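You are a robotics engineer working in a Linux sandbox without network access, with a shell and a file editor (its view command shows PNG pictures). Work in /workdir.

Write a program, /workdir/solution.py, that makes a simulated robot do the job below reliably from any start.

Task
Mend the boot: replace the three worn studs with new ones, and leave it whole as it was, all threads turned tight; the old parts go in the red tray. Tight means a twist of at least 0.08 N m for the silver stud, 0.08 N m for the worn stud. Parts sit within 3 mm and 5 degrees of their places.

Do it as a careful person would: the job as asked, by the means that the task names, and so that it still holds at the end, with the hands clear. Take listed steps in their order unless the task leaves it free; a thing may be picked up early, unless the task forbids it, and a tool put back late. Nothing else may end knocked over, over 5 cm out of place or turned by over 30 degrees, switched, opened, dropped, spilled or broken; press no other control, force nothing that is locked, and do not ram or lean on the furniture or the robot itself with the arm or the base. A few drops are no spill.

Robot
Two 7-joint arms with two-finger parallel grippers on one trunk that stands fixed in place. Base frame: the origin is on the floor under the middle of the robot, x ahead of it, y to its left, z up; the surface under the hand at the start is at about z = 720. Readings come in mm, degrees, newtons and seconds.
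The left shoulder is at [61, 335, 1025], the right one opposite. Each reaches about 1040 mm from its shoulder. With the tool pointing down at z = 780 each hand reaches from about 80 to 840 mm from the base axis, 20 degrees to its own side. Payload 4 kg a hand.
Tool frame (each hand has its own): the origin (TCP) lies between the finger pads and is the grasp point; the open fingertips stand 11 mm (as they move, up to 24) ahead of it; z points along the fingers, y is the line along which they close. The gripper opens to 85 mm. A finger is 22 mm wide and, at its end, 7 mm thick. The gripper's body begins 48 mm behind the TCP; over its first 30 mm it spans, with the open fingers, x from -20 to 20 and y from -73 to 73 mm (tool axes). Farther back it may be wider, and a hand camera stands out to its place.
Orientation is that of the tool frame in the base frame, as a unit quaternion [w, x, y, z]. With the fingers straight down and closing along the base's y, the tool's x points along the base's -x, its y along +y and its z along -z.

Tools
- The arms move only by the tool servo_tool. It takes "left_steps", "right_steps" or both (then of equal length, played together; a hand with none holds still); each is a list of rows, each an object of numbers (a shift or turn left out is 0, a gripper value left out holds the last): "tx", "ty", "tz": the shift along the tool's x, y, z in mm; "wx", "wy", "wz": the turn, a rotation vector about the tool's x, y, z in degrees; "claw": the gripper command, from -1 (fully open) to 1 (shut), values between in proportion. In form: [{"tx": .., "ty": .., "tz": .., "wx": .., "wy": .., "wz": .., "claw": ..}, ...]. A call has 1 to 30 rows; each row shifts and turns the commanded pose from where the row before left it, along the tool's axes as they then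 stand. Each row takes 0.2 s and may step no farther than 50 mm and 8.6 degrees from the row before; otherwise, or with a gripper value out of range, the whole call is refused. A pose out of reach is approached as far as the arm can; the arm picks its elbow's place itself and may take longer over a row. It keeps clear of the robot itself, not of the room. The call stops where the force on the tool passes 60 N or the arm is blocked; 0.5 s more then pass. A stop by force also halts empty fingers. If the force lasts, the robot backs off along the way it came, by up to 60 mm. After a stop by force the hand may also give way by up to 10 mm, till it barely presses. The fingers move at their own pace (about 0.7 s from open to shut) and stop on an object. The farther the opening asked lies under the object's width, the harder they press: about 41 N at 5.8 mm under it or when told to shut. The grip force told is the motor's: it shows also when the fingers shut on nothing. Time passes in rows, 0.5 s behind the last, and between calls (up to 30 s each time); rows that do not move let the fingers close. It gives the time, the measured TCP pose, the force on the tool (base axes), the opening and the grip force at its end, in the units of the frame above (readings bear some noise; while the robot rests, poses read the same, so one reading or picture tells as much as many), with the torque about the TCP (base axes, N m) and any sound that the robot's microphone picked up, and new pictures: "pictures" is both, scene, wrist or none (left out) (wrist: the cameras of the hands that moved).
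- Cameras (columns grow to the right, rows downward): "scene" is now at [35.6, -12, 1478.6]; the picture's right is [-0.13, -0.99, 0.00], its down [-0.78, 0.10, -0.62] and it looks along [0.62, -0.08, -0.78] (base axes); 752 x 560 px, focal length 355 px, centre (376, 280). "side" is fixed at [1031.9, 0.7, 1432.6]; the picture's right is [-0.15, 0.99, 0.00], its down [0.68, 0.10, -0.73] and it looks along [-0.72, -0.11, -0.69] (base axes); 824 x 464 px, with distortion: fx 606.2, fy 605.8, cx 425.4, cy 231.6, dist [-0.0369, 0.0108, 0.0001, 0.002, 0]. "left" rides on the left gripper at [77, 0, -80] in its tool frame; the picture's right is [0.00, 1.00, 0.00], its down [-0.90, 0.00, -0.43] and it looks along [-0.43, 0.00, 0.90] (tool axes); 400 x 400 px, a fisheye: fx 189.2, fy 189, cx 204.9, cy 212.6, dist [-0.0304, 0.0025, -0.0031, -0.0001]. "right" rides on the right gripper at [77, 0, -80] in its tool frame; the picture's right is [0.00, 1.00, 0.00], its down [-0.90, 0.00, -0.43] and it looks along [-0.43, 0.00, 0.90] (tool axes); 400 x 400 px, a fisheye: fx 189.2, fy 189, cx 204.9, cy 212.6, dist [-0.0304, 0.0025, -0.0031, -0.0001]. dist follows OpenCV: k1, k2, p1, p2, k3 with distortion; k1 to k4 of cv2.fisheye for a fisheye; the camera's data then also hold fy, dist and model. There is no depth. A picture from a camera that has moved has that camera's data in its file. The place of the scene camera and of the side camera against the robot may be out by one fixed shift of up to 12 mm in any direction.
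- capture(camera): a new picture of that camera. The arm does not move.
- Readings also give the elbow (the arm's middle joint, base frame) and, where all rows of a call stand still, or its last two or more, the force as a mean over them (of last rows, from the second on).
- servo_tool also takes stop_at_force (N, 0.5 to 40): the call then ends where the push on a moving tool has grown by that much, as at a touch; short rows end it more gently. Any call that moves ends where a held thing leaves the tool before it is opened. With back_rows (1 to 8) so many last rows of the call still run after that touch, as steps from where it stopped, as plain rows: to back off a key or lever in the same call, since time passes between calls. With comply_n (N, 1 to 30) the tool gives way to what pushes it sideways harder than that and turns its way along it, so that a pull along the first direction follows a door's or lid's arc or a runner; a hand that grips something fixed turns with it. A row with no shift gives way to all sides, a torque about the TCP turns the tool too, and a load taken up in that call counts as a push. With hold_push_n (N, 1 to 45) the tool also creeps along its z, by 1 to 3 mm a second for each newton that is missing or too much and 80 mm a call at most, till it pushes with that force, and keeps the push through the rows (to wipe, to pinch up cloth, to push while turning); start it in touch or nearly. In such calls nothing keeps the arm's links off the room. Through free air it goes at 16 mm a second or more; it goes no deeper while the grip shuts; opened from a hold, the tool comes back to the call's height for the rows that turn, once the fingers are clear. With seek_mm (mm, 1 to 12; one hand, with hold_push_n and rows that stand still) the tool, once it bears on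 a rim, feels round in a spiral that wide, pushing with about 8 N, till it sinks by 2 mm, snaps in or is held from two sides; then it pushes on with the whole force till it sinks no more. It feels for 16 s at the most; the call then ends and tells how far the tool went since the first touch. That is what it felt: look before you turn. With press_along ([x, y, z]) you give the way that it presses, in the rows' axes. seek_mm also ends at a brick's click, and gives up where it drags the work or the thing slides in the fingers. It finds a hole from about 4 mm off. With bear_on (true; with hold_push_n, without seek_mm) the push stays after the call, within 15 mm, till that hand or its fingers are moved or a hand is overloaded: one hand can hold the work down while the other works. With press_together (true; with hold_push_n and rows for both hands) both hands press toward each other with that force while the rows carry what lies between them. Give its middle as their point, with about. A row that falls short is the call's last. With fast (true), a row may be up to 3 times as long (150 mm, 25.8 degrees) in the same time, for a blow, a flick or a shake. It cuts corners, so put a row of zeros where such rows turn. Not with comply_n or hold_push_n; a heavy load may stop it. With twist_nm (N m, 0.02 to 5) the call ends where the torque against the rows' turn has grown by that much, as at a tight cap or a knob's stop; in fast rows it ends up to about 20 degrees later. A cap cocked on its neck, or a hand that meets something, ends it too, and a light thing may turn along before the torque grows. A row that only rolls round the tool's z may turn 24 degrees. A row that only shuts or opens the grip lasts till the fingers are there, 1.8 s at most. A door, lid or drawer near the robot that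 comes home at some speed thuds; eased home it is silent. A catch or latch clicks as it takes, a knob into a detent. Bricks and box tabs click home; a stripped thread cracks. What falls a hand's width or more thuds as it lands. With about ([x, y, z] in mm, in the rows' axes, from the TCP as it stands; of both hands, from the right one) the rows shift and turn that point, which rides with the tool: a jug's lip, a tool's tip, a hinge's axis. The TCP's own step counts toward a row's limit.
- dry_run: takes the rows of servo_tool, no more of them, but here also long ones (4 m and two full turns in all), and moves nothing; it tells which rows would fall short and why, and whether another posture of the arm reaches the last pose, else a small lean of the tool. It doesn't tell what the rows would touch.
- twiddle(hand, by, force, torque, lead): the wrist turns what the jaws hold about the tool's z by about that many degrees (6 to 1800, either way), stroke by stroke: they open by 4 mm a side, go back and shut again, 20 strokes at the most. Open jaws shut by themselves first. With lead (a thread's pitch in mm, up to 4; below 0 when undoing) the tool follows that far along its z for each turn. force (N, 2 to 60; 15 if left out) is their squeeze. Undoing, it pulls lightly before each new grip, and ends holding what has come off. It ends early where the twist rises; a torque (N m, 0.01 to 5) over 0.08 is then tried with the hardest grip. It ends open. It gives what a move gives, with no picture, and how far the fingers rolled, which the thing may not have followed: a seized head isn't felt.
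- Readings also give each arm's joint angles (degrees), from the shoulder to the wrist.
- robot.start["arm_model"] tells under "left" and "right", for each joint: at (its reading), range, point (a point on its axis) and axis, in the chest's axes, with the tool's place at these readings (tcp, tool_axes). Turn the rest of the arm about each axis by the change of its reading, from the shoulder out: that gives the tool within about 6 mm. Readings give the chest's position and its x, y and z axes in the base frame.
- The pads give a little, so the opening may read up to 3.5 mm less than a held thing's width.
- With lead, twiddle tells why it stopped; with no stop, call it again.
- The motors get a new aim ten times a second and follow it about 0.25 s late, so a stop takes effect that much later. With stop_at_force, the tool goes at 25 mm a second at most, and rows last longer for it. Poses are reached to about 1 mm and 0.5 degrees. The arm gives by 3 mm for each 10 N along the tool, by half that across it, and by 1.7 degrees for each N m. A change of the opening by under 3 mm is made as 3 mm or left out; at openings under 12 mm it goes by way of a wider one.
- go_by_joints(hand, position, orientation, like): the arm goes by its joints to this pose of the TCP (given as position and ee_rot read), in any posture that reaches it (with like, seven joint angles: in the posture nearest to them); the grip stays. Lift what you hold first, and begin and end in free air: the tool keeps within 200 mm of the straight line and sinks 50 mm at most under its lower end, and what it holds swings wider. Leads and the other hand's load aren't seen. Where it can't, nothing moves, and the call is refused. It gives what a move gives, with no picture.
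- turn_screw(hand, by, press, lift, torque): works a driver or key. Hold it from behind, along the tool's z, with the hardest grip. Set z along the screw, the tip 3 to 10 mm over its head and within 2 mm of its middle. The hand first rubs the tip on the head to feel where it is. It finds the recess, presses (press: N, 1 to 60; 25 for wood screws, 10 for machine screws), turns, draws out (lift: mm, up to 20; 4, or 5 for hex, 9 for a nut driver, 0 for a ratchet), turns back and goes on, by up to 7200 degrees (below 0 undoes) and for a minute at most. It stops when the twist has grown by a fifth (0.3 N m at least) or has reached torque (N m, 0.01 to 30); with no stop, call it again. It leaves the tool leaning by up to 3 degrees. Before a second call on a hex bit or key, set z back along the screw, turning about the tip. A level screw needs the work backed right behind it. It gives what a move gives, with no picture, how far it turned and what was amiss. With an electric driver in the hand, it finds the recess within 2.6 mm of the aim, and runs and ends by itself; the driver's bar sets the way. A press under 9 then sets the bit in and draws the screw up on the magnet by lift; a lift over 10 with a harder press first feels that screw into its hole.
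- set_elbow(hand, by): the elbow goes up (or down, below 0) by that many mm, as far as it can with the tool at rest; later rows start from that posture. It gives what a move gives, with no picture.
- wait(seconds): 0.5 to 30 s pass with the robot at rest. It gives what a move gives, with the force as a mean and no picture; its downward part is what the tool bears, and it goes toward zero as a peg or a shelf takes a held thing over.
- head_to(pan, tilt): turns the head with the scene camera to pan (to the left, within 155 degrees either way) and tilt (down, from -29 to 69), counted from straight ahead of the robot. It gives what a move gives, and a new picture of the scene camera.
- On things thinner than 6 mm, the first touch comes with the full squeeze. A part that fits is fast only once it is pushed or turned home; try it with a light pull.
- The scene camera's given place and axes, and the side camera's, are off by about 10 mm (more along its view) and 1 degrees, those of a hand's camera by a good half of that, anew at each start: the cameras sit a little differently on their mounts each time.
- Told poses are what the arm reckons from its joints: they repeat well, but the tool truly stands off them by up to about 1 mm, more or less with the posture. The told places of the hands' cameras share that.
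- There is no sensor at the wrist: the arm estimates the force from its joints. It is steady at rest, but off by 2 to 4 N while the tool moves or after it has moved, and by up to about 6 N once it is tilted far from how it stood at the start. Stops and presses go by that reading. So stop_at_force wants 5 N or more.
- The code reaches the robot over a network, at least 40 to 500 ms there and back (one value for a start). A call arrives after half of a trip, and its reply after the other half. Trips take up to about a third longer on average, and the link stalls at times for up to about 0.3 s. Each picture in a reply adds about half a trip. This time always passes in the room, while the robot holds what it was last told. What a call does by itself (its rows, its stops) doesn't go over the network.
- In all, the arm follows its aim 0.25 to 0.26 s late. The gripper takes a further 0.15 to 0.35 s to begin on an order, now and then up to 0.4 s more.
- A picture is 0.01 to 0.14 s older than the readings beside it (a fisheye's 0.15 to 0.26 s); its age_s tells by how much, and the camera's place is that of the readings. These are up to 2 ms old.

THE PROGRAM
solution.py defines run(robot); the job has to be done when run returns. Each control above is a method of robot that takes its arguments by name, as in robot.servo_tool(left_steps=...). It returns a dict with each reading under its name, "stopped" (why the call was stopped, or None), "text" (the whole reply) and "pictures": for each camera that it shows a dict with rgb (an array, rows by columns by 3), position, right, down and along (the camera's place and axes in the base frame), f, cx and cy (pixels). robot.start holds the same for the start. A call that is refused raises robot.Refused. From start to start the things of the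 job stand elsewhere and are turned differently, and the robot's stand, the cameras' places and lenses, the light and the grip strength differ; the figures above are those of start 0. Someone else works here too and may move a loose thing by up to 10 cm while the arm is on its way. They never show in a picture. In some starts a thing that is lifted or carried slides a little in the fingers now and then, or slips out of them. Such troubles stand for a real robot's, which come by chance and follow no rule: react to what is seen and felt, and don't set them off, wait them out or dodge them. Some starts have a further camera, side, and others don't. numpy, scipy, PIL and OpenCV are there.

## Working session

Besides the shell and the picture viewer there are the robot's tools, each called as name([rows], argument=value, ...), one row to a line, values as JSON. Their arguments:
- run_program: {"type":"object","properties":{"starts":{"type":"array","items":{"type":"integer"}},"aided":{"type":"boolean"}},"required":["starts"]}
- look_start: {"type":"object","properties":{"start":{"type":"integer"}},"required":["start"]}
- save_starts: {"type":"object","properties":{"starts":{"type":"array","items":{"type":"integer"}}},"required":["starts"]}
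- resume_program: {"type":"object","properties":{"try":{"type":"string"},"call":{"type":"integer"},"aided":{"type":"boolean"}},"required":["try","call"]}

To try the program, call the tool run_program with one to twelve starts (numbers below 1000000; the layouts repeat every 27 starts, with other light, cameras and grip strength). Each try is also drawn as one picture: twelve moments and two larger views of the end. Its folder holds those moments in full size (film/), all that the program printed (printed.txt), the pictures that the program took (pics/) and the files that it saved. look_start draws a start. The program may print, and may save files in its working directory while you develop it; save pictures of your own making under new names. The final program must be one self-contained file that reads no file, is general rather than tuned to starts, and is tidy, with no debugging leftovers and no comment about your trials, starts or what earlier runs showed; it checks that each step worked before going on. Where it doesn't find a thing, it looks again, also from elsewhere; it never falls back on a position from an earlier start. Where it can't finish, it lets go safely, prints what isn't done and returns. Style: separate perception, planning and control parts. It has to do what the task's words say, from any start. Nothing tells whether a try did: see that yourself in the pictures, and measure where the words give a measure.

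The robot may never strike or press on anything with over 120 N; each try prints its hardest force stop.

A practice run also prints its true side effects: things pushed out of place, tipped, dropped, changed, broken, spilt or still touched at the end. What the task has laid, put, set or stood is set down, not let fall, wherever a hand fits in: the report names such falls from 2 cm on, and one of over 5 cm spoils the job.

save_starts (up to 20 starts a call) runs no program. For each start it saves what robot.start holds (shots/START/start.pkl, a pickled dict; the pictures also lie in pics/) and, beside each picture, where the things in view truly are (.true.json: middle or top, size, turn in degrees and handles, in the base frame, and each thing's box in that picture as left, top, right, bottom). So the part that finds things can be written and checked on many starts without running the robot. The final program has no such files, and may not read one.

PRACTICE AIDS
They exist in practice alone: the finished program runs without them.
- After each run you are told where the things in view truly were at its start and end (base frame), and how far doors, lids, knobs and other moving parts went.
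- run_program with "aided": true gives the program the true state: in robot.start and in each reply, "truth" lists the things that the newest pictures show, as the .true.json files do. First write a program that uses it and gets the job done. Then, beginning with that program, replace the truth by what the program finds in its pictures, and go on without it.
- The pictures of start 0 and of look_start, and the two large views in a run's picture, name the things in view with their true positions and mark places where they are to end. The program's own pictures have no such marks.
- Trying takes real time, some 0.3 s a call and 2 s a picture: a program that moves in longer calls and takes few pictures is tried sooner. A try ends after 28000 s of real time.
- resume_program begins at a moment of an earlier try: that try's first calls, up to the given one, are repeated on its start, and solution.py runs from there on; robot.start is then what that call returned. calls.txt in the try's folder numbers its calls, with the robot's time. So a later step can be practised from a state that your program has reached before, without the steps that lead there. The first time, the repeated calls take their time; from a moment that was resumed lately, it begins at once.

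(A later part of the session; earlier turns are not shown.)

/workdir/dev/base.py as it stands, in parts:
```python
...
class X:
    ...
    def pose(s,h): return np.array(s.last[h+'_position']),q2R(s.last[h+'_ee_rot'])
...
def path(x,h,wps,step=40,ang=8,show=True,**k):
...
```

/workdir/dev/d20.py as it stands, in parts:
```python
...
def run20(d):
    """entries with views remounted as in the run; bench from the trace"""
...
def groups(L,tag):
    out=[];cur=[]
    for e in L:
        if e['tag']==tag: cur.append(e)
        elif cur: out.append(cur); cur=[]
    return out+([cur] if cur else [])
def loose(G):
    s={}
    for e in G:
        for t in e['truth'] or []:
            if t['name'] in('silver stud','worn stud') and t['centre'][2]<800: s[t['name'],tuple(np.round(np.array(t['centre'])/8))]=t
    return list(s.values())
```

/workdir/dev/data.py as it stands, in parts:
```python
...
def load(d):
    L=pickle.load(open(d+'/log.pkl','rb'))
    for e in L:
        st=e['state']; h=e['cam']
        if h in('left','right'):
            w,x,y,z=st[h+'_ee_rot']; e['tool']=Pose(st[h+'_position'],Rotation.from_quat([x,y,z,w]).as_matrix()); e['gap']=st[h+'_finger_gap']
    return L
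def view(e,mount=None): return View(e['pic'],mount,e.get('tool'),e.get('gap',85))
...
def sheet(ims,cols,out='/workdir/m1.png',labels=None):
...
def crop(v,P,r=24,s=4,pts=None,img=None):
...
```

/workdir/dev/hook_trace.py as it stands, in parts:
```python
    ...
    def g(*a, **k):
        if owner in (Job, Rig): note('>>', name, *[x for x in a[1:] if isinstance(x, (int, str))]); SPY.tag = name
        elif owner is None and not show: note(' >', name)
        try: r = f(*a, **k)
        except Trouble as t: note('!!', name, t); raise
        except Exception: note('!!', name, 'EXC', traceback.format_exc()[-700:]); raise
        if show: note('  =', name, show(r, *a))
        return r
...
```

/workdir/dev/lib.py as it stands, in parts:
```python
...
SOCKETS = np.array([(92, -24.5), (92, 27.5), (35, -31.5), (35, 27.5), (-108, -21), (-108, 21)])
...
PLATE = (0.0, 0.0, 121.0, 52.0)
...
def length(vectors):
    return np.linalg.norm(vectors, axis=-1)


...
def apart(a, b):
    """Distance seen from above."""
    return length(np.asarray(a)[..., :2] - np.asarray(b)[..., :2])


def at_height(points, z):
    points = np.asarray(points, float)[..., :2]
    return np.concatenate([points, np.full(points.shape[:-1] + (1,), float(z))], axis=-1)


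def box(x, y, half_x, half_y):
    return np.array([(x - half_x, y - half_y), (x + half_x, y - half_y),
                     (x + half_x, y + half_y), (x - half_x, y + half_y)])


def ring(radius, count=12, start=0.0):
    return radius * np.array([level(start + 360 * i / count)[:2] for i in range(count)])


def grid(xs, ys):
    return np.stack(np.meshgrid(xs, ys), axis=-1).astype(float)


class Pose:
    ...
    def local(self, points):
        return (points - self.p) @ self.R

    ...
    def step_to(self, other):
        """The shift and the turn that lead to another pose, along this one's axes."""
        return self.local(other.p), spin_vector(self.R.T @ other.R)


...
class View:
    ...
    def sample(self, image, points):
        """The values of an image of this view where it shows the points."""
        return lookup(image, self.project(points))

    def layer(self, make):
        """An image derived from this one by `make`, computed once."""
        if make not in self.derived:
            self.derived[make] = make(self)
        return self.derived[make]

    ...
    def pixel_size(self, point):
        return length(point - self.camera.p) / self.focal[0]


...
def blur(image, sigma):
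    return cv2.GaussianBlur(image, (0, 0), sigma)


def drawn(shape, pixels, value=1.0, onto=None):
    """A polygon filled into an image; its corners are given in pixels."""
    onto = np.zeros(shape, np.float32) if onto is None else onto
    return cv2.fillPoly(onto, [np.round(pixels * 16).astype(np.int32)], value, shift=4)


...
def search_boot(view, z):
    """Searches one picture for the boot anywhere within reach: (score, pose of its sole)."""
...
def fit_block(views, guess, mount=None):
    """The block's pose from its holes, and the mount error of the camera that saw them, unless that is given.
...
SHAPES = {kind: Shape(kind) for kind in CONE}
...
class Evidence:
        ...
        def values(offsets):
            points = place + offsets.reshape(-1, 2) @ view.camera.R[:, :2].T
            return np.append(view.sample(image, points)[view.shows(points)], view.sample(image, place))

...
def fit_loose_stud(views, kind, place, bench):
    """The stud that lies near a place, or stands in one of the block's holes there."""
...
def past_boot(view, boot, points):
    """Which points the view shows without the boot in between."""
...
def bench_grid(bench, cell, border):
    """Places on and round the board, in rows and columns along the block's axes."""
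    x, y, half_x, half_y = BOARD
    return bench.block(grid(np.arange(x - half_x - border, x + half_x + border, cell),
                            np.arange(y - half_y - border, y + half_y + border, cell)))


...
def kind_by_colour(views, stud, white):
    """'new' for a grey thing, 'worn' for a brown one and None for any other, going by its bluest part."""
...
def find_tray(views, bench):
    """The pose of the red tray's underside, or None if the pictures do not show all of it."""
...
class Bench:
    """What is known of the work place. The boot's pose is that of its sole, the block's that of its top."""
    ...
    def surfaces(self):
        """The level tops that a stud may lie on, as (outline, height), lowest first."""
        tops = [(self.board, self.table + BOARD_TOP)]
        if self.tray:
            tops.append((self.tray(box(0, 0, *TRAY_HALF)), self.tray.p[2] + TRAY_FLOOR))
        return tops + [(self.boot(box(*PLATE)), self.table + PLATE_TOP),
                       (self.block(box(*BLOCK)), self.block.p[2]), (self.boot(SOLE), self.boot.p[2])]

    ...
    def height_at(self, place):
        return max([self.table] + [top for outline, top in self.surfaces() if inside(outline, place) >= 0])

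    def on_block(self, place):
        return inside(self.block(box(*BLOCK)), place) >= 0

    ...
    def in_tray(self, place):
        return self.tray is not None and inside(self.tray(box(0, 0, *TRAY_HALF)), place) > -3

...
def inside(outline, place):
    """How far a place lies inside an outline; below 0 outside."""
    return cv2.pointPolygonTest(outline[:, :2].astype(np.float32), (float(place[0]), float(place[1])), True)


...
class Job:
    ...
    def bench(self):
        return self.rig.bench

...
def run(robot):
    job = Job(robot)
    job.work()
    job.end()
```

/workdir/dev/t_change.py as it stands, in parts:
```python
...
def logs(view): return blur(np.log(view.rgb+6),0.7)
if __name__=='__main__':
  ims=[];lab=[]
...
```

```bash
cd /workdir/dev && cat > mk_ds.py <<'E'
"""Collects surveys (first, later) and near views with truth into one pickle per run."""
from d20 import *
import glob,pickle,os
def light(e):
    v=e['view']; v.derived={}; v.rgb=v.rgb.astype('u1'); return v
for d in sorted(glob.glob('/workdir/runs/02[01]_start*')):
    L,b,w=run20(d); GG=groups(L,'survey'); R=GG[0]; n=len(R)
    S=[]
    for G in GG:
        G=G[:n]
        if G[0]['cam']!=R[0]['cam'] or max(length(r['view'].camera.p-e['view'].camera.p) for r,e in zip(R,G))>100: continue
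        V=[e['view'] for e in G]
        sc,boot=search_boot(V[0],b.boot.p[2]); bb=Bench(b.table,boot,b.block); bb.block=fit_block(V,b.block,np.r_[V[0].told.step_to(V[0].camera)])[0]; bb.tray=find_tray(V,bb) or b.tray
        allst={}
        for e in G:
            for t in e['truth'] or []:
                if t['name'] in('silver stud','worn stud'): allst[t['name'],tuple(np.round(np.array(t['centre'])/8))]=t
        S.append(dict(views=V,bench=bb,truth=list(allst.values()),i=L.index(G[0]) if 0 else [id(x) for x in L].index(id(G[0]))))
    N=[]
    for kind in ('worn','new'):
        for G in groups(L,'near '+kind):
            i=[id(x) for x in L].index(id(G[0])); t=G[0]['it']
            ts=[u for e in G for u in e['truth'] or [] if u['name']==t['name'] and length(np.array(u['centre'])-t['centre'])<4]
            if ts: N.append(dict(kind=kind,views=[e['view'] for e in G],truth=ts[0],survey=max(k for k,s in enumerate(S) if s['i']<i),hover=next((e['view'] for e in L[i:i+12] if e['tag']=='hover '+kind),None)))
    for e in L: light(e)
    pickle.dump(dict(S=S,N=N,white=w[R[0]['cam']]),open('/workdir/dev/ds/'+os.path.basename(d)+'.pkl','wb'))
    print(d[-12:],len(S),len(N))
E
cat > ds.py <<'E'
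from data import *
import pickle,glob
def sets(pat='*'):
    for f in sorted(glob.glob(f'/workdir/dev/ds/{pat}.pkl')):
        D=pickle.load(open(f,'rb'))
        for s in D['S']+D['N']:
            for v in s['views']+[s.get('hover')]:
                if v is not None: v.rgb=v.rgb.astype(np.float32)
        yield f.split('/')[-1][:-4],D
def C(t): return np.array(t['centre'],float)
def arrivals(D,k):
    """studs of survey k that lie elsewhere than in any survey before"""
    s=D['S'][k]; out=[]
    for t in s['truth']:
        c=C(t)
        if c[2]<700 or c[2]>866: continue
        if c[2]>850 and apart(s['bench'].boot(SOCKETS),c).min()<6: continue
        if any(u['name']==t['name'] and length(C(u)-c)<8 for p in D['S'][:k] for u in p['truth']): continue
        if any(length(C(u)-c)<9 for u in out): continue
        out.append(t)
    return out
def where(b,c):
    if c[2]>850: return 'sole'
    if b.in_tray(c): return 'tray'
    if b.on_block(c): return 'block'
    if inside(b.boot(box(*PLATE)),c)>0: return 'plate'
    return 'board' if inside(b.board,c)>0 else 'table'
E
time python mk_ds.py | tr '\n' ';'
```

```text
/020_start11 6 0;/020_start12 4 0;/020_start13 11 0;/020_start14 4 0;/020_start17 3 0;/020_start19 10 0;/020_start20 4 0;/020_start21 3 0;/020_start22 9 0;/020_start23 4 0;s/020_start8 3 0;s/020_start9 4 0;/021_start24 8 0;/021_start25 9 6;/021_start26 8 5;/021_start28 13 10;/021_start31 12 9;/021_start32 10 7;/021_start37 14 11;/021_start45 6 1;/021_start57 8 0;/021_start61 11 8;/021_start83 8 5;/021_start96 6 0;
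real	7m5.976s
user	7m0.260s
sys	0m9.418s
```

```bash
cd /workdir/dev && cat > t_ch2.py <<'E'
from ds import *
import sys
def ground_grid(bench,cell,border,above):
    places = bench_grid(bench, cell, border)
    heights = np.full(places.shape[:2], bench.table, np.float32)
    for outline, top in bench.surfaces():
        drawn(None, (bench.block.local(outline) - bench.block.local(places[0, 0]))[:, :2] / cell, top, heights)
    places[..., 2] = heights + above
    return places
def logs(view): return blur(np.log(view.rgb+20),0.6)
def change_image(old,new):
    """in the picture: how far each pixel lies outside the range of the old picture's pixels round it"""
    a,b=old.layer(logs),new.layer(logs)
    ok=(old.layer(open_part)*new.layer(open_part))>0
    d=b-a
    b=b-np.median(d[ok],axis=0)
    # slow shading changes
    slow=cv2.medianBlur(np.clip((b-a)*200+128,0,255).astype('u1'),41).astype(np.float32); b=b-(slow-128)/200
    k=np.ones((2,2),'u1'); k=cv2.getStructuringElement(cv2.MORPH_CROSS,(3,3))
    over=np.maximum(b-cv2.dilate(a,k),0); under=np.maximum(cv2.erode(a,k)-b,0)
    return np.minimum(np.maximum(over,under).max(2),0.25)*ok
def change_map(R,G,bench):
    P=ground_grid(bench,3.0,260,8); tot=wt=0
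    for v0,v1 in zip(R,G):
        w=past_boot(v1,bench.boot,P)*(1.6/v1.pixel_size(P)).clip(max=1.2)**4
        tot+=w*v1.sample(change_image(v0,v1),P); wt+=w
    return P,blur((tot/(wt+0.1)).astype(np.float32),1.5)
if __name__=='__main__':
  ims=[];lab=[]
  for name,D in sets(sys.argv[1]):
    S=D['S']
    for k in range(1,len(S)):
        A=arrivals(D,k)
        if not A: continue
        R,G,b=S[0]['views'],S[k]['views'],S[k]['bench']
        off=max(length(r.camera.p-g.camera.p) for r,g in zip(R,G))
        P,m=change_map(R,G,b)
        pk=(m==ndimage.maximum_filter(m,9))&(m>0.01); sp=sorted(zip(m[pk],P[pk]),key=lambda s:-s[0])
        known=[C(t) for s in (S[0],S[k]) for t in s['truth']]
        other=[(round(float(s),3),where(b,p)) for s,p in sp if min(length(p-c) for c in known)>16][:2]
        for t in A:
            c=C(t); hit=[(round(float(s),3),round(float(apart(p,c)),1)) for s,p in sp if length(p-c)<14][:1]
            print(name[4:],k,round(off,1),t['name'][:4],where(b,c),c.astype(int),t['tilt'],hit,'| other',other,flush=True)
        im=np.dstack([np.clip(m*2000,0,255)]*3).astype('u1').copy()
        for t in A:
            u=((b.block.local(C(t))-b.block.local(P[0,0]))[:2]/3).astype(int); cv2.circle(im,tuple(u.tolist()),9,(255,0,0))
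        ims.append(im); lab.append(f'{name[4:]} {k}')
  sheet(ims[:20],5,labels=lab)
E
time python t_ch2.py '021_start[23]*'
```

```text
start24 1 21.6 worn tray [ 693 -587  741] 91 [] | other [(0.237, 'board'), (0.237, 'board')]
start24 2 22.1 worn board [ 661 -440  738] 0 [] | other [(0.236, 'plate'), (0.236, 'board')]
start24 4 21.7 silv block [ 711 -331  749] 91 [(0.228, 0.8)] | other [(0.235, 'plate'), (0.235, 'board')]
start24 5 42.4 silv block [ 730 -252  750] 111 [(0.201, 2.0)] | other [(0.24, 'table'), (0.239, 'table')]
start24 7 21.7 silv block [ 703 -283  752] 180 [(0.222, 3.3)] | other [(0.237, 'board'), (0.235, 'plate')]
start25 1 7.8 worn board [454 135 737] 35 [(0.182, 8.4)] | other [(0.173, 'table'), (0.147, 'table')]
start25 2 6.2 worn table [419 105 728] 91 [(0.23, 0.8)] | other [(0.186, 'table'), (0.184, 'table')]
start25 3 7.4 worn table [380  59 728] 91 [(0.233, 1.3)] | other [(0.184, 'table'), (0.178, 'table')]
start25 4 7.8 worn board [605  -3 739] 155 [(0.197, 5.8)] | other [(0.172, 'table'), (0.164, 'table')]
start25 5 45.4 worn table [403 116 728] 91 [(0.226, 1.7)] | other [(0.237, 'board'), (0.233, 'table')]
start25 6 8.9 worn table [408  52 728] 91 [(0.228, 2.8)] | other [(0.184, 'board'), (0.179, 'table')]
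start25 7 6.1 worn tray [517 169 741] 91 [(0.233, 2.9)] | other [(0.17, 'table'), (0.166, 'table')]
start26 1 5.2 worn board [508  85 738] 180 [(0.228, 2.2)] | other [(0.14, 'board'), (0.123, 'tray')]
start26 2 4.5 worn sole [665  17 861] 180 [(0.237, 1.8)] | other [(0.135, 'table'), (0.131, 'table')]
start26 3 43.8 silv board [582 265 737] 91 [(0.213, 6.8)] | other [(0.237, 'board'), (0.232, 'board')]
start26 4 4.5 silv board [594 -28 737] 91 [(0.224, 5.6)] | other [(0.127, 'table'), (0.125, 'tray')]
start26 5 5.4 silv block [518 -89 749] 91 [(0.224, 5.8)] | other [(0.153, 'table'), (0.149, 'table')]
start26 6 4.5 silv table [ 366 -212  728] 91 [(0.202, 4.0)] | other [(0.151, 'table'), (0.142, 'table')]
start26 7 5.5 silv sole [664  -3 861] 111 [] | other [(0.146, 'table'), (0.143, 'table')]
start28 1 4.2 worn board [454  93 738] 0 [(0.145, 9.6)] | other [(0.203, 'table'), (0.127, 'tray')]
start28 2 4.4 worn board [583  78 738] 180 [(0.23, 1.4)] | other [(0.137, 'table'), (0.135, 'table')]
start28 3 46.3 worn board [577 -16 737] 35 [(0.203, 4.9)] | other [(0.238, 'board'), (0.234, 'table')]
start28 4 3.8 worn board [728 -52 737] 91 [(0.216, 5.3)] | other [(0.147, 'table'), (0.122, 'table')]
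start28 5 5.2 worn board [494  71 738] 0 [(0.212, 8.7)] | other [(0.139, 'tray'), (0.134, 'table')]
start28 6 3.5 worn board [489  50 737] 35 [(0.234, 3.6)] | other [(0.129, 'board'), (0.123, 'table')]
start28 7 3.7 worn board [507  22 738] 180 [(0.232, 6.4)] | other [(0.099, 'board'), (0.089, 'board')]
start28 8 3.0 worn tray [513 122 742] 180 [(0.236, 3.7)] | other [(0.095, 'board'), (0.091, 'board')]
start28 9 3.2 silv board [570 119 740] 180 [(0.223, 0.8)] | other [(0.12, 'tray'), (0.115, 'tray')]
start28 10 3.3 silv board [ 582 -213  737] 91 [(0.218, 12.1)] | other [(0.14, 'board'), (0.131, 'tray')]
start28 11 3.4 silv board [ 773 -264  737] 91 [(0.203, 2.1)] | other [(0.124, 'table'), (0.124, 'table')]
start28 12 3.0 silv board [601 -52 739] 35 [(0.222, 1.5)] | other [(0.106, 'board'), (0.099, 'board')]
start31 1 14.3 worn table [301 -74 728] 91 [(0.231, 0.4)] | other [(0.228, 'tray'), (0.228, 'table')]
start31 2 13.2 worn sole [652  -1 860] 33 [(0.233, 1.0)] | other [(0.228, 'tray'), (0.226, 'table')]
start31 3 12.4 worn table [393  25 728] 91 [(0.226, 1.7)] | other [(0.227, 'tray'), (0.227, 'table')]
start31 4 11.9 worn tray [505  31 741] 91 [(0.238, 2.7)] | other [(0.221, 'table'), (0.221, 'table')]
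start31 5 12.5 worn tray [384  29 737] 94 [(0.242, 11.8)] | other [(0.241, 'tray'), (0.24, 'table')]
start31 6 12.1 worn tray [492  -6 753] 91 [(0.213, 4.5)] | other [(0.242, 'table'), (0.239, 'table')]
start31 7 12.2 worn tray [487  17 746] 83 [(0.227, 4.4)] | other [(0.24, 'table'), (0.239, 'table')]
start31 8 45.6 silv board [596 -63 738] 111 [(0.223, 1.2)] | other [(0.241, 'table'), (0.234, 'table')]
start31 9 12.6 silv sole [669 153 860] 91 [(0.174, 11.9)] | other [(0.24, 'table'), (0.239, 'tray')]
start31 10 45.5 silv block [ 528 -168  749] 91 [(0.217, 7.8)] | other [(0.241, 'table'), (0.235, 'board')]
start31 11 14.1 silv block [ 516 -139  749] 91 [(0.232, 1.6)] | other [(0.24, 'table'), (0.239, 'board')]
start32 1 45.4 worn sole [653  62 861] 180 [(0.215, 3.2)] | other [(0.238, 'board'), (0.232, 'table')]
start32 2 6.3 silv board [498 -24 737] 91 [(0.189, 5.1)] | other [(0.198, 'table'), (0.163, 'board')]
start32 2 6.3 worn table [ 381 -180  728] 35 [(0.23, 2.4)] | other [(0.198, 'table'), (0.163, 'board')]
start32 3 8.6 worn table [437 101 729] 180 [(0.235, 2.4)] | other [(0.188, 'tray'), (0.173, 'board')]
start32 4 45.8 worn board [459  94 738] 180 [] | other [(0.238, 'board'), (0.233, 'table')]
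start32 5 8.2 worn sole [658 -28 861] 180 [(0.24, 2.7)] | other [(0.184, 'board'), (0.17, 'table')]
start32 6 7.7 worn board [544 -77 737] 91 [(0.202, 10.2)] | other [(0.177, 'table'), (0.176, 'table')]
start32 7 7.6 worn tray [518 121 741] 91 [(0.232, 3.8)] | other [(0.194, 'table'), (0.16, 'tray')]
start32 8 6.5 silv board [598 -97 737] 91 [(0.228, 6.5)] | other [(0.184, 'table'), (0.18, 'table')]
start37 2 2.4 worn table [402 129 728] 91 [(0.232, 1.6)] | other [(0.146, 'plate'), (0.122, 'plate')]
start37 3 4.5 worn table [ 287 -130  728] 91 [(0.224, 1.0)] | other [(0.15, 'table'), (0.15, 'table')]
start37 4 4.6 worn table [376  21 729] 180 [(0.234, 0.7)] | other [(0.125, 'plate'), (0.124, 'table')]
start37 5 4.8 worn sole [687 -78 861] 180 [(0.237, 3.3)] | other [(0.132, 'plate'), (0.121, 'table')]
start37 6 47.6 silv board [ 570 -231  738] 116 [] | other [(0.238, 'board'), (0.234, 'table')]
start37 7 3.9 silv block [ 497 -172  749] 91 [(0.211, 6.1)] | other [(0.128, 'table'), (0.127, 'plate')]
start37 7 3.9 silv board [ 592 -240  738] 111 [(0.19, 6.2)] | other [(0.128, 'table'), (0.127, 'plate')]
start37 8 3.9 silv board [553 -64 738] 111 [(0.195, 6.3)] | other [(0.12, 'plate'), (0.109, 'board')]
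start37 9 4.8 silv plate [ 639 -116  751] 91 [] | other [(0.122, 'plate'), (0.104, 'table')]
start37 10 4.6 silv block [ 535 -222  749] 91 [(0.226, 6.5)] | other [(0.142, 'table'), (0.133, 'board')]
start37 11 47.4 silv block [ 540 -114  749] 91 [(0.19, 1.6)] | other [(0.238, 'board'), (0.234, 'table')]
start37 12 47.2 silv board [561  15 737] 91 [(0.199, 3.5)] | other [(0.238, 'board'), (0.234, 'table')]
start37 13 5.5 silv block [ 497 -164  749] 91 [(0.208, 4.2)] | other [(0.181, 'table'), (0.155, 'table')]
real	1m9.502s
user	1m4.594s
sys	0m4.259s
```

```bash
cd /workdir/dev && cat > t_ch2.py <<'E'
from ds import *
import sys
def ground_grid(bench,cell,border,above):
    places = bench_grid(bench, cell, border)
    heights = np.full(places.shape[:2], bench.table, np.float32)
    for outline, top in bench.surfaces():
        drawn(None, (bench.block.local(outline) - bench.block.local(places[0, 0]))[:, :2] / cell, top, heights)
    places[..., 2] = heights + above
    return places
def logs(view): return blur(np.log(view.rgb+20),0.6)
K=cv2.getStructuringElement(cv2.MORPH_CROSS,(3,3))
def hi(view): return cv2.dilate(view.layer(logs),K)
def lo(view): return cv2.erode(view.layer(logs),K)
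def change_map(R,G,bench,boot0):
    P=ground_grid(bench,3.0,260,8); tot=wt=0
    for v1 in G:
        v0=min(R,key=lambda v:length(v.camera.p-v1.camera.p))
        behind=P+(P-v1.camera.p)*8/(v1.camera.p[2]-P[...,2:])
        ok=past_boot(v1,bench.boot,P)&past_boot(v0,boot0,behind)
        now=v1.sample(v1.layer(logs),P); d=(now-v0.sample(v0.layer(logs),behind))
        d=np.where(ok[...,None],d,np.median(d[ok],axis=0))
        slow=(cv2.medianBlur(np.clip(d*200+128,0,255).astype('u1'),21).astype(np.float32)-128)/200
        now=now-slow
        c=np.maximum(now-v0.sample(v0.layer(hi),behind),v0.sample(v0.layer(lo),behind)-now).max(2).clip(0,0.25)
        w=ok*(1.6/v1.pixel_size(P)).clip(max=1.2)**4
        tot+=w*c; wt+=w
    return P,blur((tot/(wt+0.1)).astype(np.float32),1.5)
if __name__=='__main__':
  ims=[];lab=[]
  for name,D in sets(sys.argv[1]):
    S=D['S']
    for k in range(1,len(S)):
        A=arrivals(D,k)
        if not A: continue
        R,G,b=S[0]['views'],S[k]['views'],S[k]['bench']
        off=max(length(r.camera.p-g.camera.p) for r,g in zip(R,G))
        P,m=change_map(R,G,b,S[0]['bench'].boot)
        pk=(m==ndimage.maximum_filter(m,9))&(m>0.01); sp=sorted(zip(m[pk],P[pk]),key=lambda s:-s[0])
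        known=[C(t) for s in (S[0],S[k]) for t in s['truth']]
        other=[(round(float(s),3),where(b,p)) for s,p in sp if min(length(p-c) for c in known)>16][:2]
        for t in A:
            c=C(t); hit=[(round(float(s),3),round(float(apart(p,c)),1)) for s,p in sp if length(p-c)<14][:1]
            print(name[9:],k,round(off),t['name'][:4],where(b,c),t['tilt'],hit,'|',other,flush=True)
        im=np.dstack([np.clip(m*1500,0,255)]*3).astype('u1').copy()
        for t in A:
            u=((b.block.local(C(t))-b.block.local(P[0,0]))[:2]/3).astype(int); cv2.circle(im,tuple(u.tolist()),9,(255,0,0))
        ims.append(im); lab.append(f'{name[4:]} {k}')
  sheet(ims[::3][:16],4,labels=lab[::3])
E
time python t_ch2.py '021_start[23]*'
```

```text
24 1 22 worn tray 91 [(0.223, 4.7)] | [(0.191, 'table'), (0.17, 'table')]
24 2 22 worn board 0 [] | [(0.231, 'plate'), (0.221, 'board')]
24 4 22 silv block 91 [(0.208, 4.3)] | [(0.232, 'plate'), (0.222, 'board')]
24 5 42 silv block 111 [(0.209, 2.0)] | [(0.23, 'board'), (0.222, 'board')]
24 7 22 silv block 180 [(0.224, 2.7)] | [(0.229, 'plate'), (0.225, 'board')]
25 1 8 worn board 35 [(0.2, 6.5)] | [(0.022, 'table'), (0.021, 'table')]
25 2 6 worn table 91 [(0.232, 0.8)] | [(0.025, 'board'), (0.025, 'table')]
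25 3 7 worn table 91 [(0.234, 1.3)] | [(0.034, 'board'), (0.028, 'table')]
25 4 8 worn board 155 [(0.176, 11.9)] | [(0.024, 'table'), (0.023, 'board')]
25 5 45 worn table 91 [(0.229, 1.7)] | [(0.189, 'table'), (0.178, 'table')]
25 6 9 worn table 91 [(0.229, 2.8)] | [(0.028, 'board'), (0.027, 'board')]
25 7 6 worn tray 91 [(0.234, 2.9)] | [(0.029, 'board'), (0.025, 'table')]
26 1 5 worn board 180 [(0.233, 2.2)] | [(0.031, 'table'), (0.029, 'table')]
26 2 5 worn sole 180 [(0.238, 1.8)] | [(0.023, 'table'), (0.019, 'table')]
26 3 44 silv board 91 [(0.212, 12.0)] | [(0.19, 'table'), (0.177, 'table')]
26 4 4 silv board 91 [(0.222, 5.6)] | [(0.02, 'table'), (0.02, 'table')]
26 5 5 silv block 91 [(0.225, 5.8)] | [(0.048, 'table'), (0.038, 'table')]
26 6 5 silv table 91 [(0.197, 4.0)] | [(0.021, 'table'), (0.018, 'table')]
26 7 6 silv sole 111 [] | [(0.036, 'table'), (0.031, 'table')]
28 1 4 worn board 0 [(0.137, 9.6)] | [(0.185, 'table'), (0.035, 'board')]
28 2 4 worn board 180 [(0.229, 1.4)] | [(0.043, 'board'), (0.02, 'table')]
28 3 46 worn board 35 [(0.202, 4.3)] | [(0.196, 'table'), (0.189, 'table')]
28 4 4 worn board 91 [(0.22, 5.3)] | [(0.041, 'board'), (0.026, 'sole')]
28 5 5 worn board 0 [(0.213, 11.6)] | [(0.045, 'board'), (0.036, 'table')]
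28 6 4 worn board 35 [(0.236, 3.6)] | [(0.042, 'board'), (0.022, 'board')]
28 7 4 worn board 180 [(0.233, 6.4)] | [(0.031, 'board'), (0.028, 'sole')]
28 8 3 worn tray 180 [(0.236, 3.7)] | [(0.029, 'board'), (0.023, 'board')]
28 9 3 silv board 180 [(0.211, 0.8)] | [(0.038, 'board'), (0.02, 'board')]
28 10 3 silv board 91 [(0.216, 12.1)] | [(0.046, 'board'), (0.027, 'tray')]
28 11 3 silv board 91 [(0.201, 8.1)] | [(0.035, 'board'), (0.025, 'board')]
28 12 3 silv board 35 [(0.222, 1.5)] | [(0.041, 'board'), (0.022, 'table')]
31 1 14 worn table 91 [(0.232, 0.4)] | [(0.072, 'table'), (0.053, 'table')]
31 2 13 worn sole 33 [] | [(0.059, 'table'), (0.054, 'table')]
31 3 12 worn table 91 [(0.234, 1.7)] | [(0.061, 'table'), (0.055, 'table')]
31 4 12 worn tray 91 [(0.231, 0.4)] | [(0.088, 'table'), (0.068, 'table')]
31 5 13 worn tray 94 [] | [(0.238, 'tray'), (0.234, 'board')]
31 6 12 worn tray 91 [] | [(0.24, 'tray'), (0.24, 'table')]
31 7 12 worn tray 83 [(0.213, 3.9)] | [(0.236, 'tray'), (0.234, 'tray')]
31 8 46 silv board 111 [(0.217, 3.0)] | [(0.232, 'tray'), (0.231, 'table')]
31 9 13 silv sole 91 [] | [(0.236, 'table'), (0.235, 'tray')]
31 10 46 silv block 91 [(0.229, 4.9)] | [(0.233, 'tray'), (0.232, 'table')]
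31 11 14 silv block 91 [(0.23, 4.5)] | [(0.234, 'table'), (0.233, 'table')]
32 1 45 worn sole 180 [(0.24, 1.1)] | [(0.188, 'table'), (0.176, 'table')]
32 2 6 silv board 91 [(0.171, 5.1)] | [(0.028, 'board'), (0.026, 'board')]
32 2 6 worn table 35 [(0.225, 2.4)] | [(0.028, 'board'), (0.026, 'board')]
32 3 9 worn table 180 [(0.228, 3.9)] | [(0.032, 'board'), (0.025, 'board')]
32 4 46 worn board 180 [(0.174, 6.2)] | [(0.188, 'table'), (0.175, 'table')]
32 5 8 worn sole 180 [(0.24, 1.0)] | [(0.027, 'board'), (0.027, 'board')]
32 6 8 worn board 91 [(0.177, 7.9)] | [(0.03, 'board'), (0.028, 'board')]
32 7 8 worn tray 91 [(0.235, 4.8)] | [(0.031, 'tray'), (0.028, 'board')]
32 8 7 silv board 91 [(0.221, 3.6)] | [(0.029, 'board'), (0.028, 'table')]
37 2 2 worn table 91 [(0.233, 1.6)] | [(0.129, 'board'), (0.121, 'plate')]
37 3 4 worn table 91 [(0.225, 1.0)] | [(0.128, 'plate'), (0.123, 'plate')]
37 4 5 worn table 180 [(0.235, 0.7)] | [(0.124, 'plate'), (0.079, 'board')]
37 5 5 worn sole 180 [(0.239, 3.3)] | [(0.124, 'plate'), (0.124, 'plate')]
37 6 48 silv board 116 [(0.154, 3.3)] | [(0.191, 'table'), (0.189, 'table')]
37 7 4 silv block 91 [(0.216, 6.1)] | [(0.124, 'plate'), (0.12, 'plate')]
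37 7 4 silv board 111 [(0.181, 6.2)] | [(0.124, 'plate'), (0.12, 'plate')]
37 8 4 silv board 111 [(0.194, 4.3)] | [(0.127, 'plate'), (0.121, 'plate')]
37 9 5 silv plate 91 [] | [(0.121, 'plate'), (0.119, 'plate')]
37 10 5 silv block 91 [(0.226, 6.5)] | [(0.157, 'plate'), (0.135, 'board')]
37 11 47 silv block 91 [(0.201, 4.5)] | [(0.19, 'table'), (0.189, 'table')]
37 12 47 silv board 91 [(0.206, 3.5)] | [(0.194, 'table'), (0.19, 'table')]
37 13 6 silv block 91 [(0.201, 4.2)] | [(0.162, 'plate'), (0.135, 'board')]
real	1m46.119s
user	1m43.862s
sys	0m5.422s
```

View /workdir/m1.png

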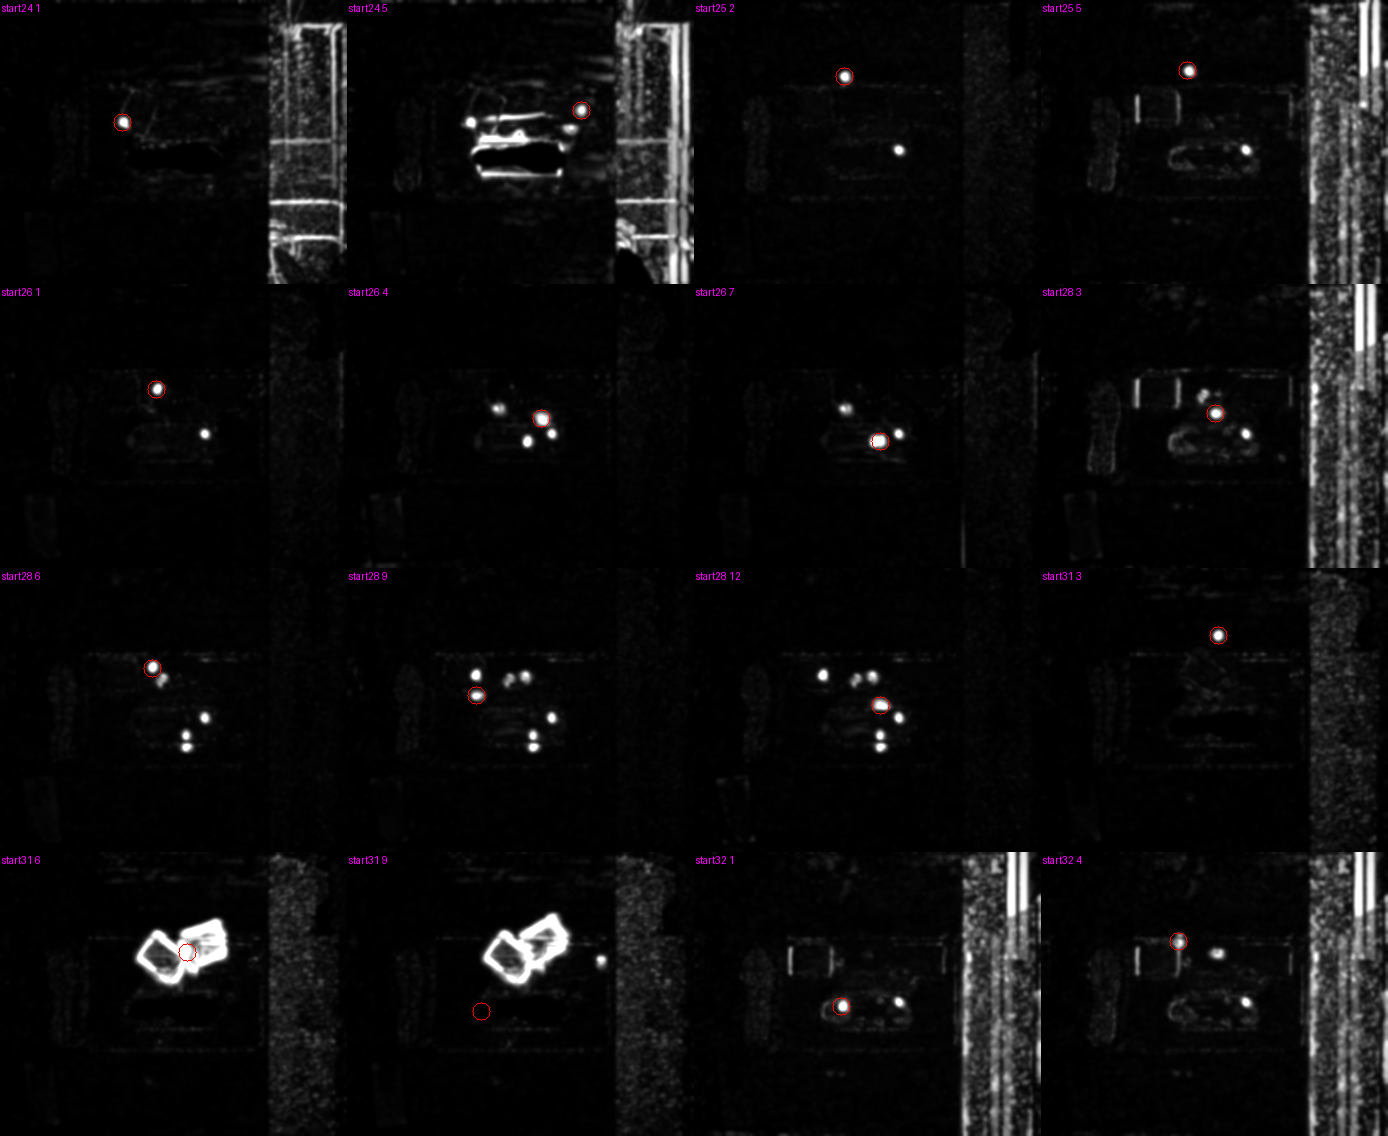

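```bash
cd /workdir/dev && cat > t_near.py <<'E'
from ds import *
import sys
ims=[];lab=[];rs=np.random.RandomState(0)
for name,D in sets('021*'):
    for n in D['N']:
        if n['kind']!=sys.argv[1]: continue
        b=D['S'][n['survey']]['bench']; c=C(n['truth'])
        if c[2]>868 or not (b.height_at(c)+5<c[2]<b.height_at(c)+16): print(name,'skip',c); continue
        place=c+at_height(rs.normal(0,3.5,2),0)
        s=fit_loose_stud(n['views'],n['kind'],place,b)
        print(name[9:],where(b,c),n['truth']['tilt'],'fit tilt %.0f err %.1f score %.2f'%(s.tilt,apart(s.middle,c),s.score),kind_by_colour(n['views'],s,D['white']),len(n['views']),flush=True)
        for v in n['views'][:2]:
            ims.append(crop(v,c,20,3,s.pose(SHAPES[s.kind].outline(s.pose.local(v.camera.p))[0]))); lab.append(name[9:]+' '+str(n['truth']['tilt']))
sheet(ims,12,labels=lab)
E
time python t_near.py worn
```

```text
25 board 35 fit tilt 34 err 0.5 score 1.85 worn 3
25 table 91 fit tilt 95 err 0.3 score 1.92 worn 3
25 table 91 fit tilt 93 err 1.1 score 1.93 worn 3
25 board 155 fit tilt 39 err 5.3 score 1.38 None 2
25 table 91 fit tilt 92 err 0.9 score 1.86 worn 3
25 table 91 fit tilt 94 err 0.8 score 1.87 worn 3
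26 board 180 fit tilt 180 err 0.9 score 1.98 worn 3
28 board 0 fit tilt 91 err 16.0 score 1.51 worn 3
28 board 180 fit tilt 32 err 0.6 score 1.84 new 3
28 board 35 fit tilt 34 err 1.1 score 1.40 worn 3
28 board 91 fit tilt 37 err 4.8 score 1.35 worn 3
28 board 0 fit tilt 0 err 1.7 score 1.93 worn 3
28 board 35 fit tilt 35 err 0.7 score 2.29 worn 3
28 board 180 fit tilt 180 err 1.2 score 1.68 worn 3
31 table 91 fit tilt 41 err 0.7 score 1.82 worn 3
31 sole 33 fit tilt 33 err 1.2 score 2.23 worn 3
31 table 91 fit tilt 90 err 0.6 score 1.86 worn 3
31 tray 91 fit tilt 112 err 12.8 score 1.00 None 3
31 tray 94 fit tilt 0 err 3.1 score 1.04 worn 3
021_start31 skip [492.  -6. 753.]
32 sole 180 fit tilt 180 err 1.2 score 2.23 worn 3
32 table 35 fit tilt 35 err 0.5 score 2.08 worn 3
32 table 180 fit tilt 180 err 0.5 score 2.24 worn 3
32 board 180 fit tilt 180 err 0.9 score 1.89 worn 3
32 sole 180 fit tilt 180 err 0.4 score 2.33 worn 3
32 board 91 fit tilt 36 err 4.2 score 1.58 worn 3
37 sole 0 fit tilt 0 err 1.6 score 2.39 worn 3
37 table 91 fit tilt 94 err 1.0 score 1.83 worn 3
37 table 91 fit tilt 92 err 1.4 score 1.85 worn 3
37 table 180 fit tilt 180 err 1.0 score 2.26 worn 3
45 plate 35 fit tilt 42 err 10.8 score 1.49 None 2
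61 table 91 fit tilt 33 err 1.7 score 1.65 worn 3
61 sole 91 fit tilt 94 err 1.3 score 1.58 worn 3
61 table 35 fit tilt 32 err 1.2 score 2.01 worn 3
61 table 91 fit tilt 34 err 1.4 score 1.82 worn 3
61 board 91 fit tilt 36 err 2.3 score 1.55 worn 3
61 board 91 fit tilt 34 err 0.8 score 1.79 worn 3
83 board 33 fit tilt 85 err 10.9 score 0.70 worn 3
83 board 180 fit tilt 180 err 0.7 score 1.91 worn 3
83 board 180 fit tilt 180 err 1.0 score 1.06 worn 3
83 board 35 fit tilt 114 err 9.5 score 0.81 worn 3
real	0m59.245s
user	0m57.031s
sys	0m0.978s
```

View /workdir/m1.png

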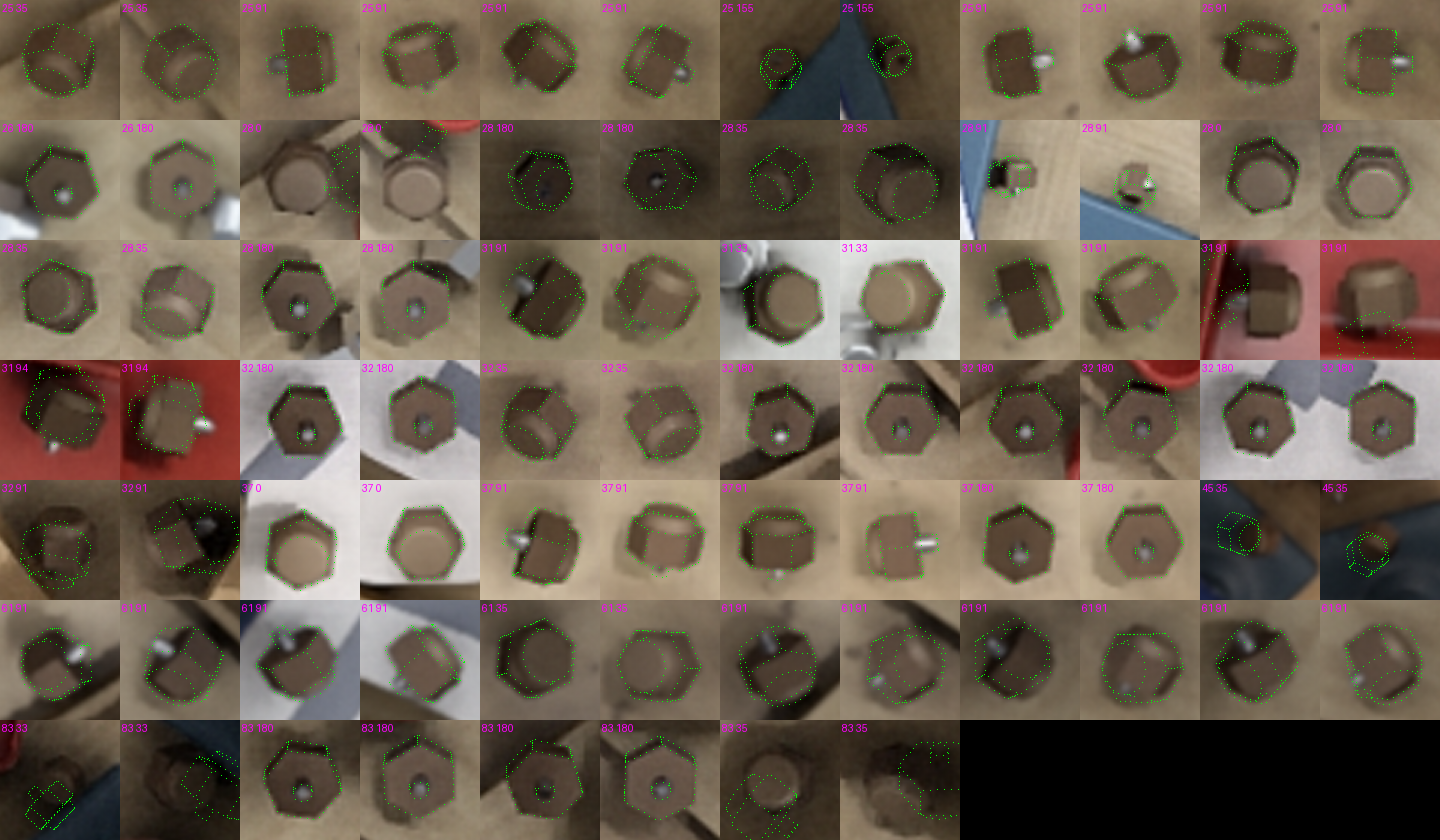

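```bash
cd /workdir/dev && cat > t_chroma.py <<'E'
from ds import *
ims=[];lab=[]
def chroma(v):
    l=np.log(blur(v.rgb,0.9)+3); return np.dstack([l[...,0]-l[...,1],l[...,2]-l[...,1]])
for name,D in sets('021*'):
    S0=D['S'][0]; b0=S0['bench']; v0=S0['views'][0]
    wp=b0.boot(grid(np.arange(50,80,5),np.arange(-12,13,6)).reshape(-1,2)); w=np.median(v0.sample(chroma(v0),wp),axis=0)
    for n in D['N']:
        if n['kind']!='worn': continue
        b=D['S'][n['survey']]['bench']; c=C(n['truth'])
        if c[2]>868 or not (b.height_at(c)+5<c[2]<b.height_at(c)+16): continue
        v=n['views'][0]; ch=chroma(v)-w
        cam=v.camera.R[:,:2].T
        body=np.median(v.sample(ch,c+np.vstack([ring(2),ring(5)])@cam),axis=0); gr=np.median(v.sample(ch,c+ring(20,40)@cam),axis=0)
        print(name[9:],where(b,c),body.round(2),gr.round(2),int(v.sample(v.rgb,c).mean()),end=' | ')
        ims.append(crop(v,c,20,3)); lab.append(name[9:])
        ims.append(crop(v,c,20,3,img=np.dstack([128+(ch[...,0]-0.15)*900,128+0*ch[...,0],128+(ch[...,1]+0.2)*600]))); lab.append('')
sheet(ims,12,labels=lab)
E
time python t_chroma.py
```

```text
25 board [ 0.21 -0.26] [ 0.14 -0.24] 87 | 25 table [ 0.24 -0.28] [ 0.13 -0.2 ] 62 | 25 table [ 0.24 -0.29] [ 0.11 -0.21] 63 | 25 board [ 0.24 -0.25] [ 0.16 -0.32] 45 | 25 table [ 0.26 -0.29] [ 0.1  -0.19] 59 | 25 table [ 0.23 -0.28] [ 0.14 -0.22] 63 | 26 board [ 0.17 -0.19] [ 0.09 -0.18] 63 | 28 board [ 0.14 -0.14] [ 0.11 -0.18] 103 | 28 board [ 0.23 -0.19] [ 0.15 -0.26] 34 | 28 board [ 0.2  -0.22] [ 0.16 -0.27] 67 | 28 board [ 0.15 -0.13] [ 0.08 -0.14] 110 | 28 board [ 0.14 -0.14] [ 0.1  -0.17] 98 | 28 board [ 0.16 -0.2 ] [ 0.09 -0.17] 78 | 28 board [ 0.17 -0.14] [ 0.09 -0.17] 63 | 31 table [ 0.26 -0.29] [ 0.1 -0.2] 45 | 31 sole [ 0.16 -0.2 ] [ 0. -0.]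 101 | 31 table [ 0.25 -0.28] [ 0.11 -0.19] 59 | 31 tray [ 0.21 -0.24] [ 0.38 -0.02] 71 | 31 tray [ 0.26 -0.28] [ 0.82 -0.12] 53 | 32 sole [ 0.2  -0.19] [-0.  0.] 56 | 32 table [ 0.2 -0.2] [ 0.1  -0.18] 87 | 32 table [ 0.2  -0.18] [ 0.1  -0.17] 66 | 32 board [ 0.22 -0.21] [ 0.14 -0.21] 50 | 32 sole [ 0.18 -0.17] [-0.  0.] 58 | 32 board [ 0.21 -0.23] [ 0.16 -0.3 ] 65 | 37 sole [ 0.14 -0.18] [ 0. -0.] 134 | 37 table [ 0.22 -0.24] [ 0.08 -0.15] 80 | 37 table [ 0.22 -0.26] [ 0.1  -0.18] 72 | 37 table [ 0.21 -0.23] [ 0.09 -0.16] 68 | 45 plate [ 0.19 -0.21] [-0.19  0.16] 55 | 61 table [ 0.19 -0.17] [ 0.1  -0.16] 51 | 61 sole [ 0.2  -0.17] [-0.02  0.06] 75 | 61 table [ 0.17 -0.21] [ 0.12 -0.16] 66 | 61 table [ 0.21 -0.21] [ 0.12 -0.18] 59 | 61 board [ 0.22 -0.21] [ 0.13 -0.21] 55 | 61 board [ 0.2  -0.18] [ 0.12 -0.21] 68 | 83 board [ 0.22 -0.29] [ 0.16 -0.24] 36 | 83 board [ 0.22 -0.2 ] [ 0.14 -0.22] 31 | 83 board [ 0.24 -0.21] [ 0.17 -0.22] 45 | 83 board [ 0.2  -0.25] [ 0.19 -0.32] 62 | 
real	0m3.569s
user	0m2.643s
sys	0m0.652s
```

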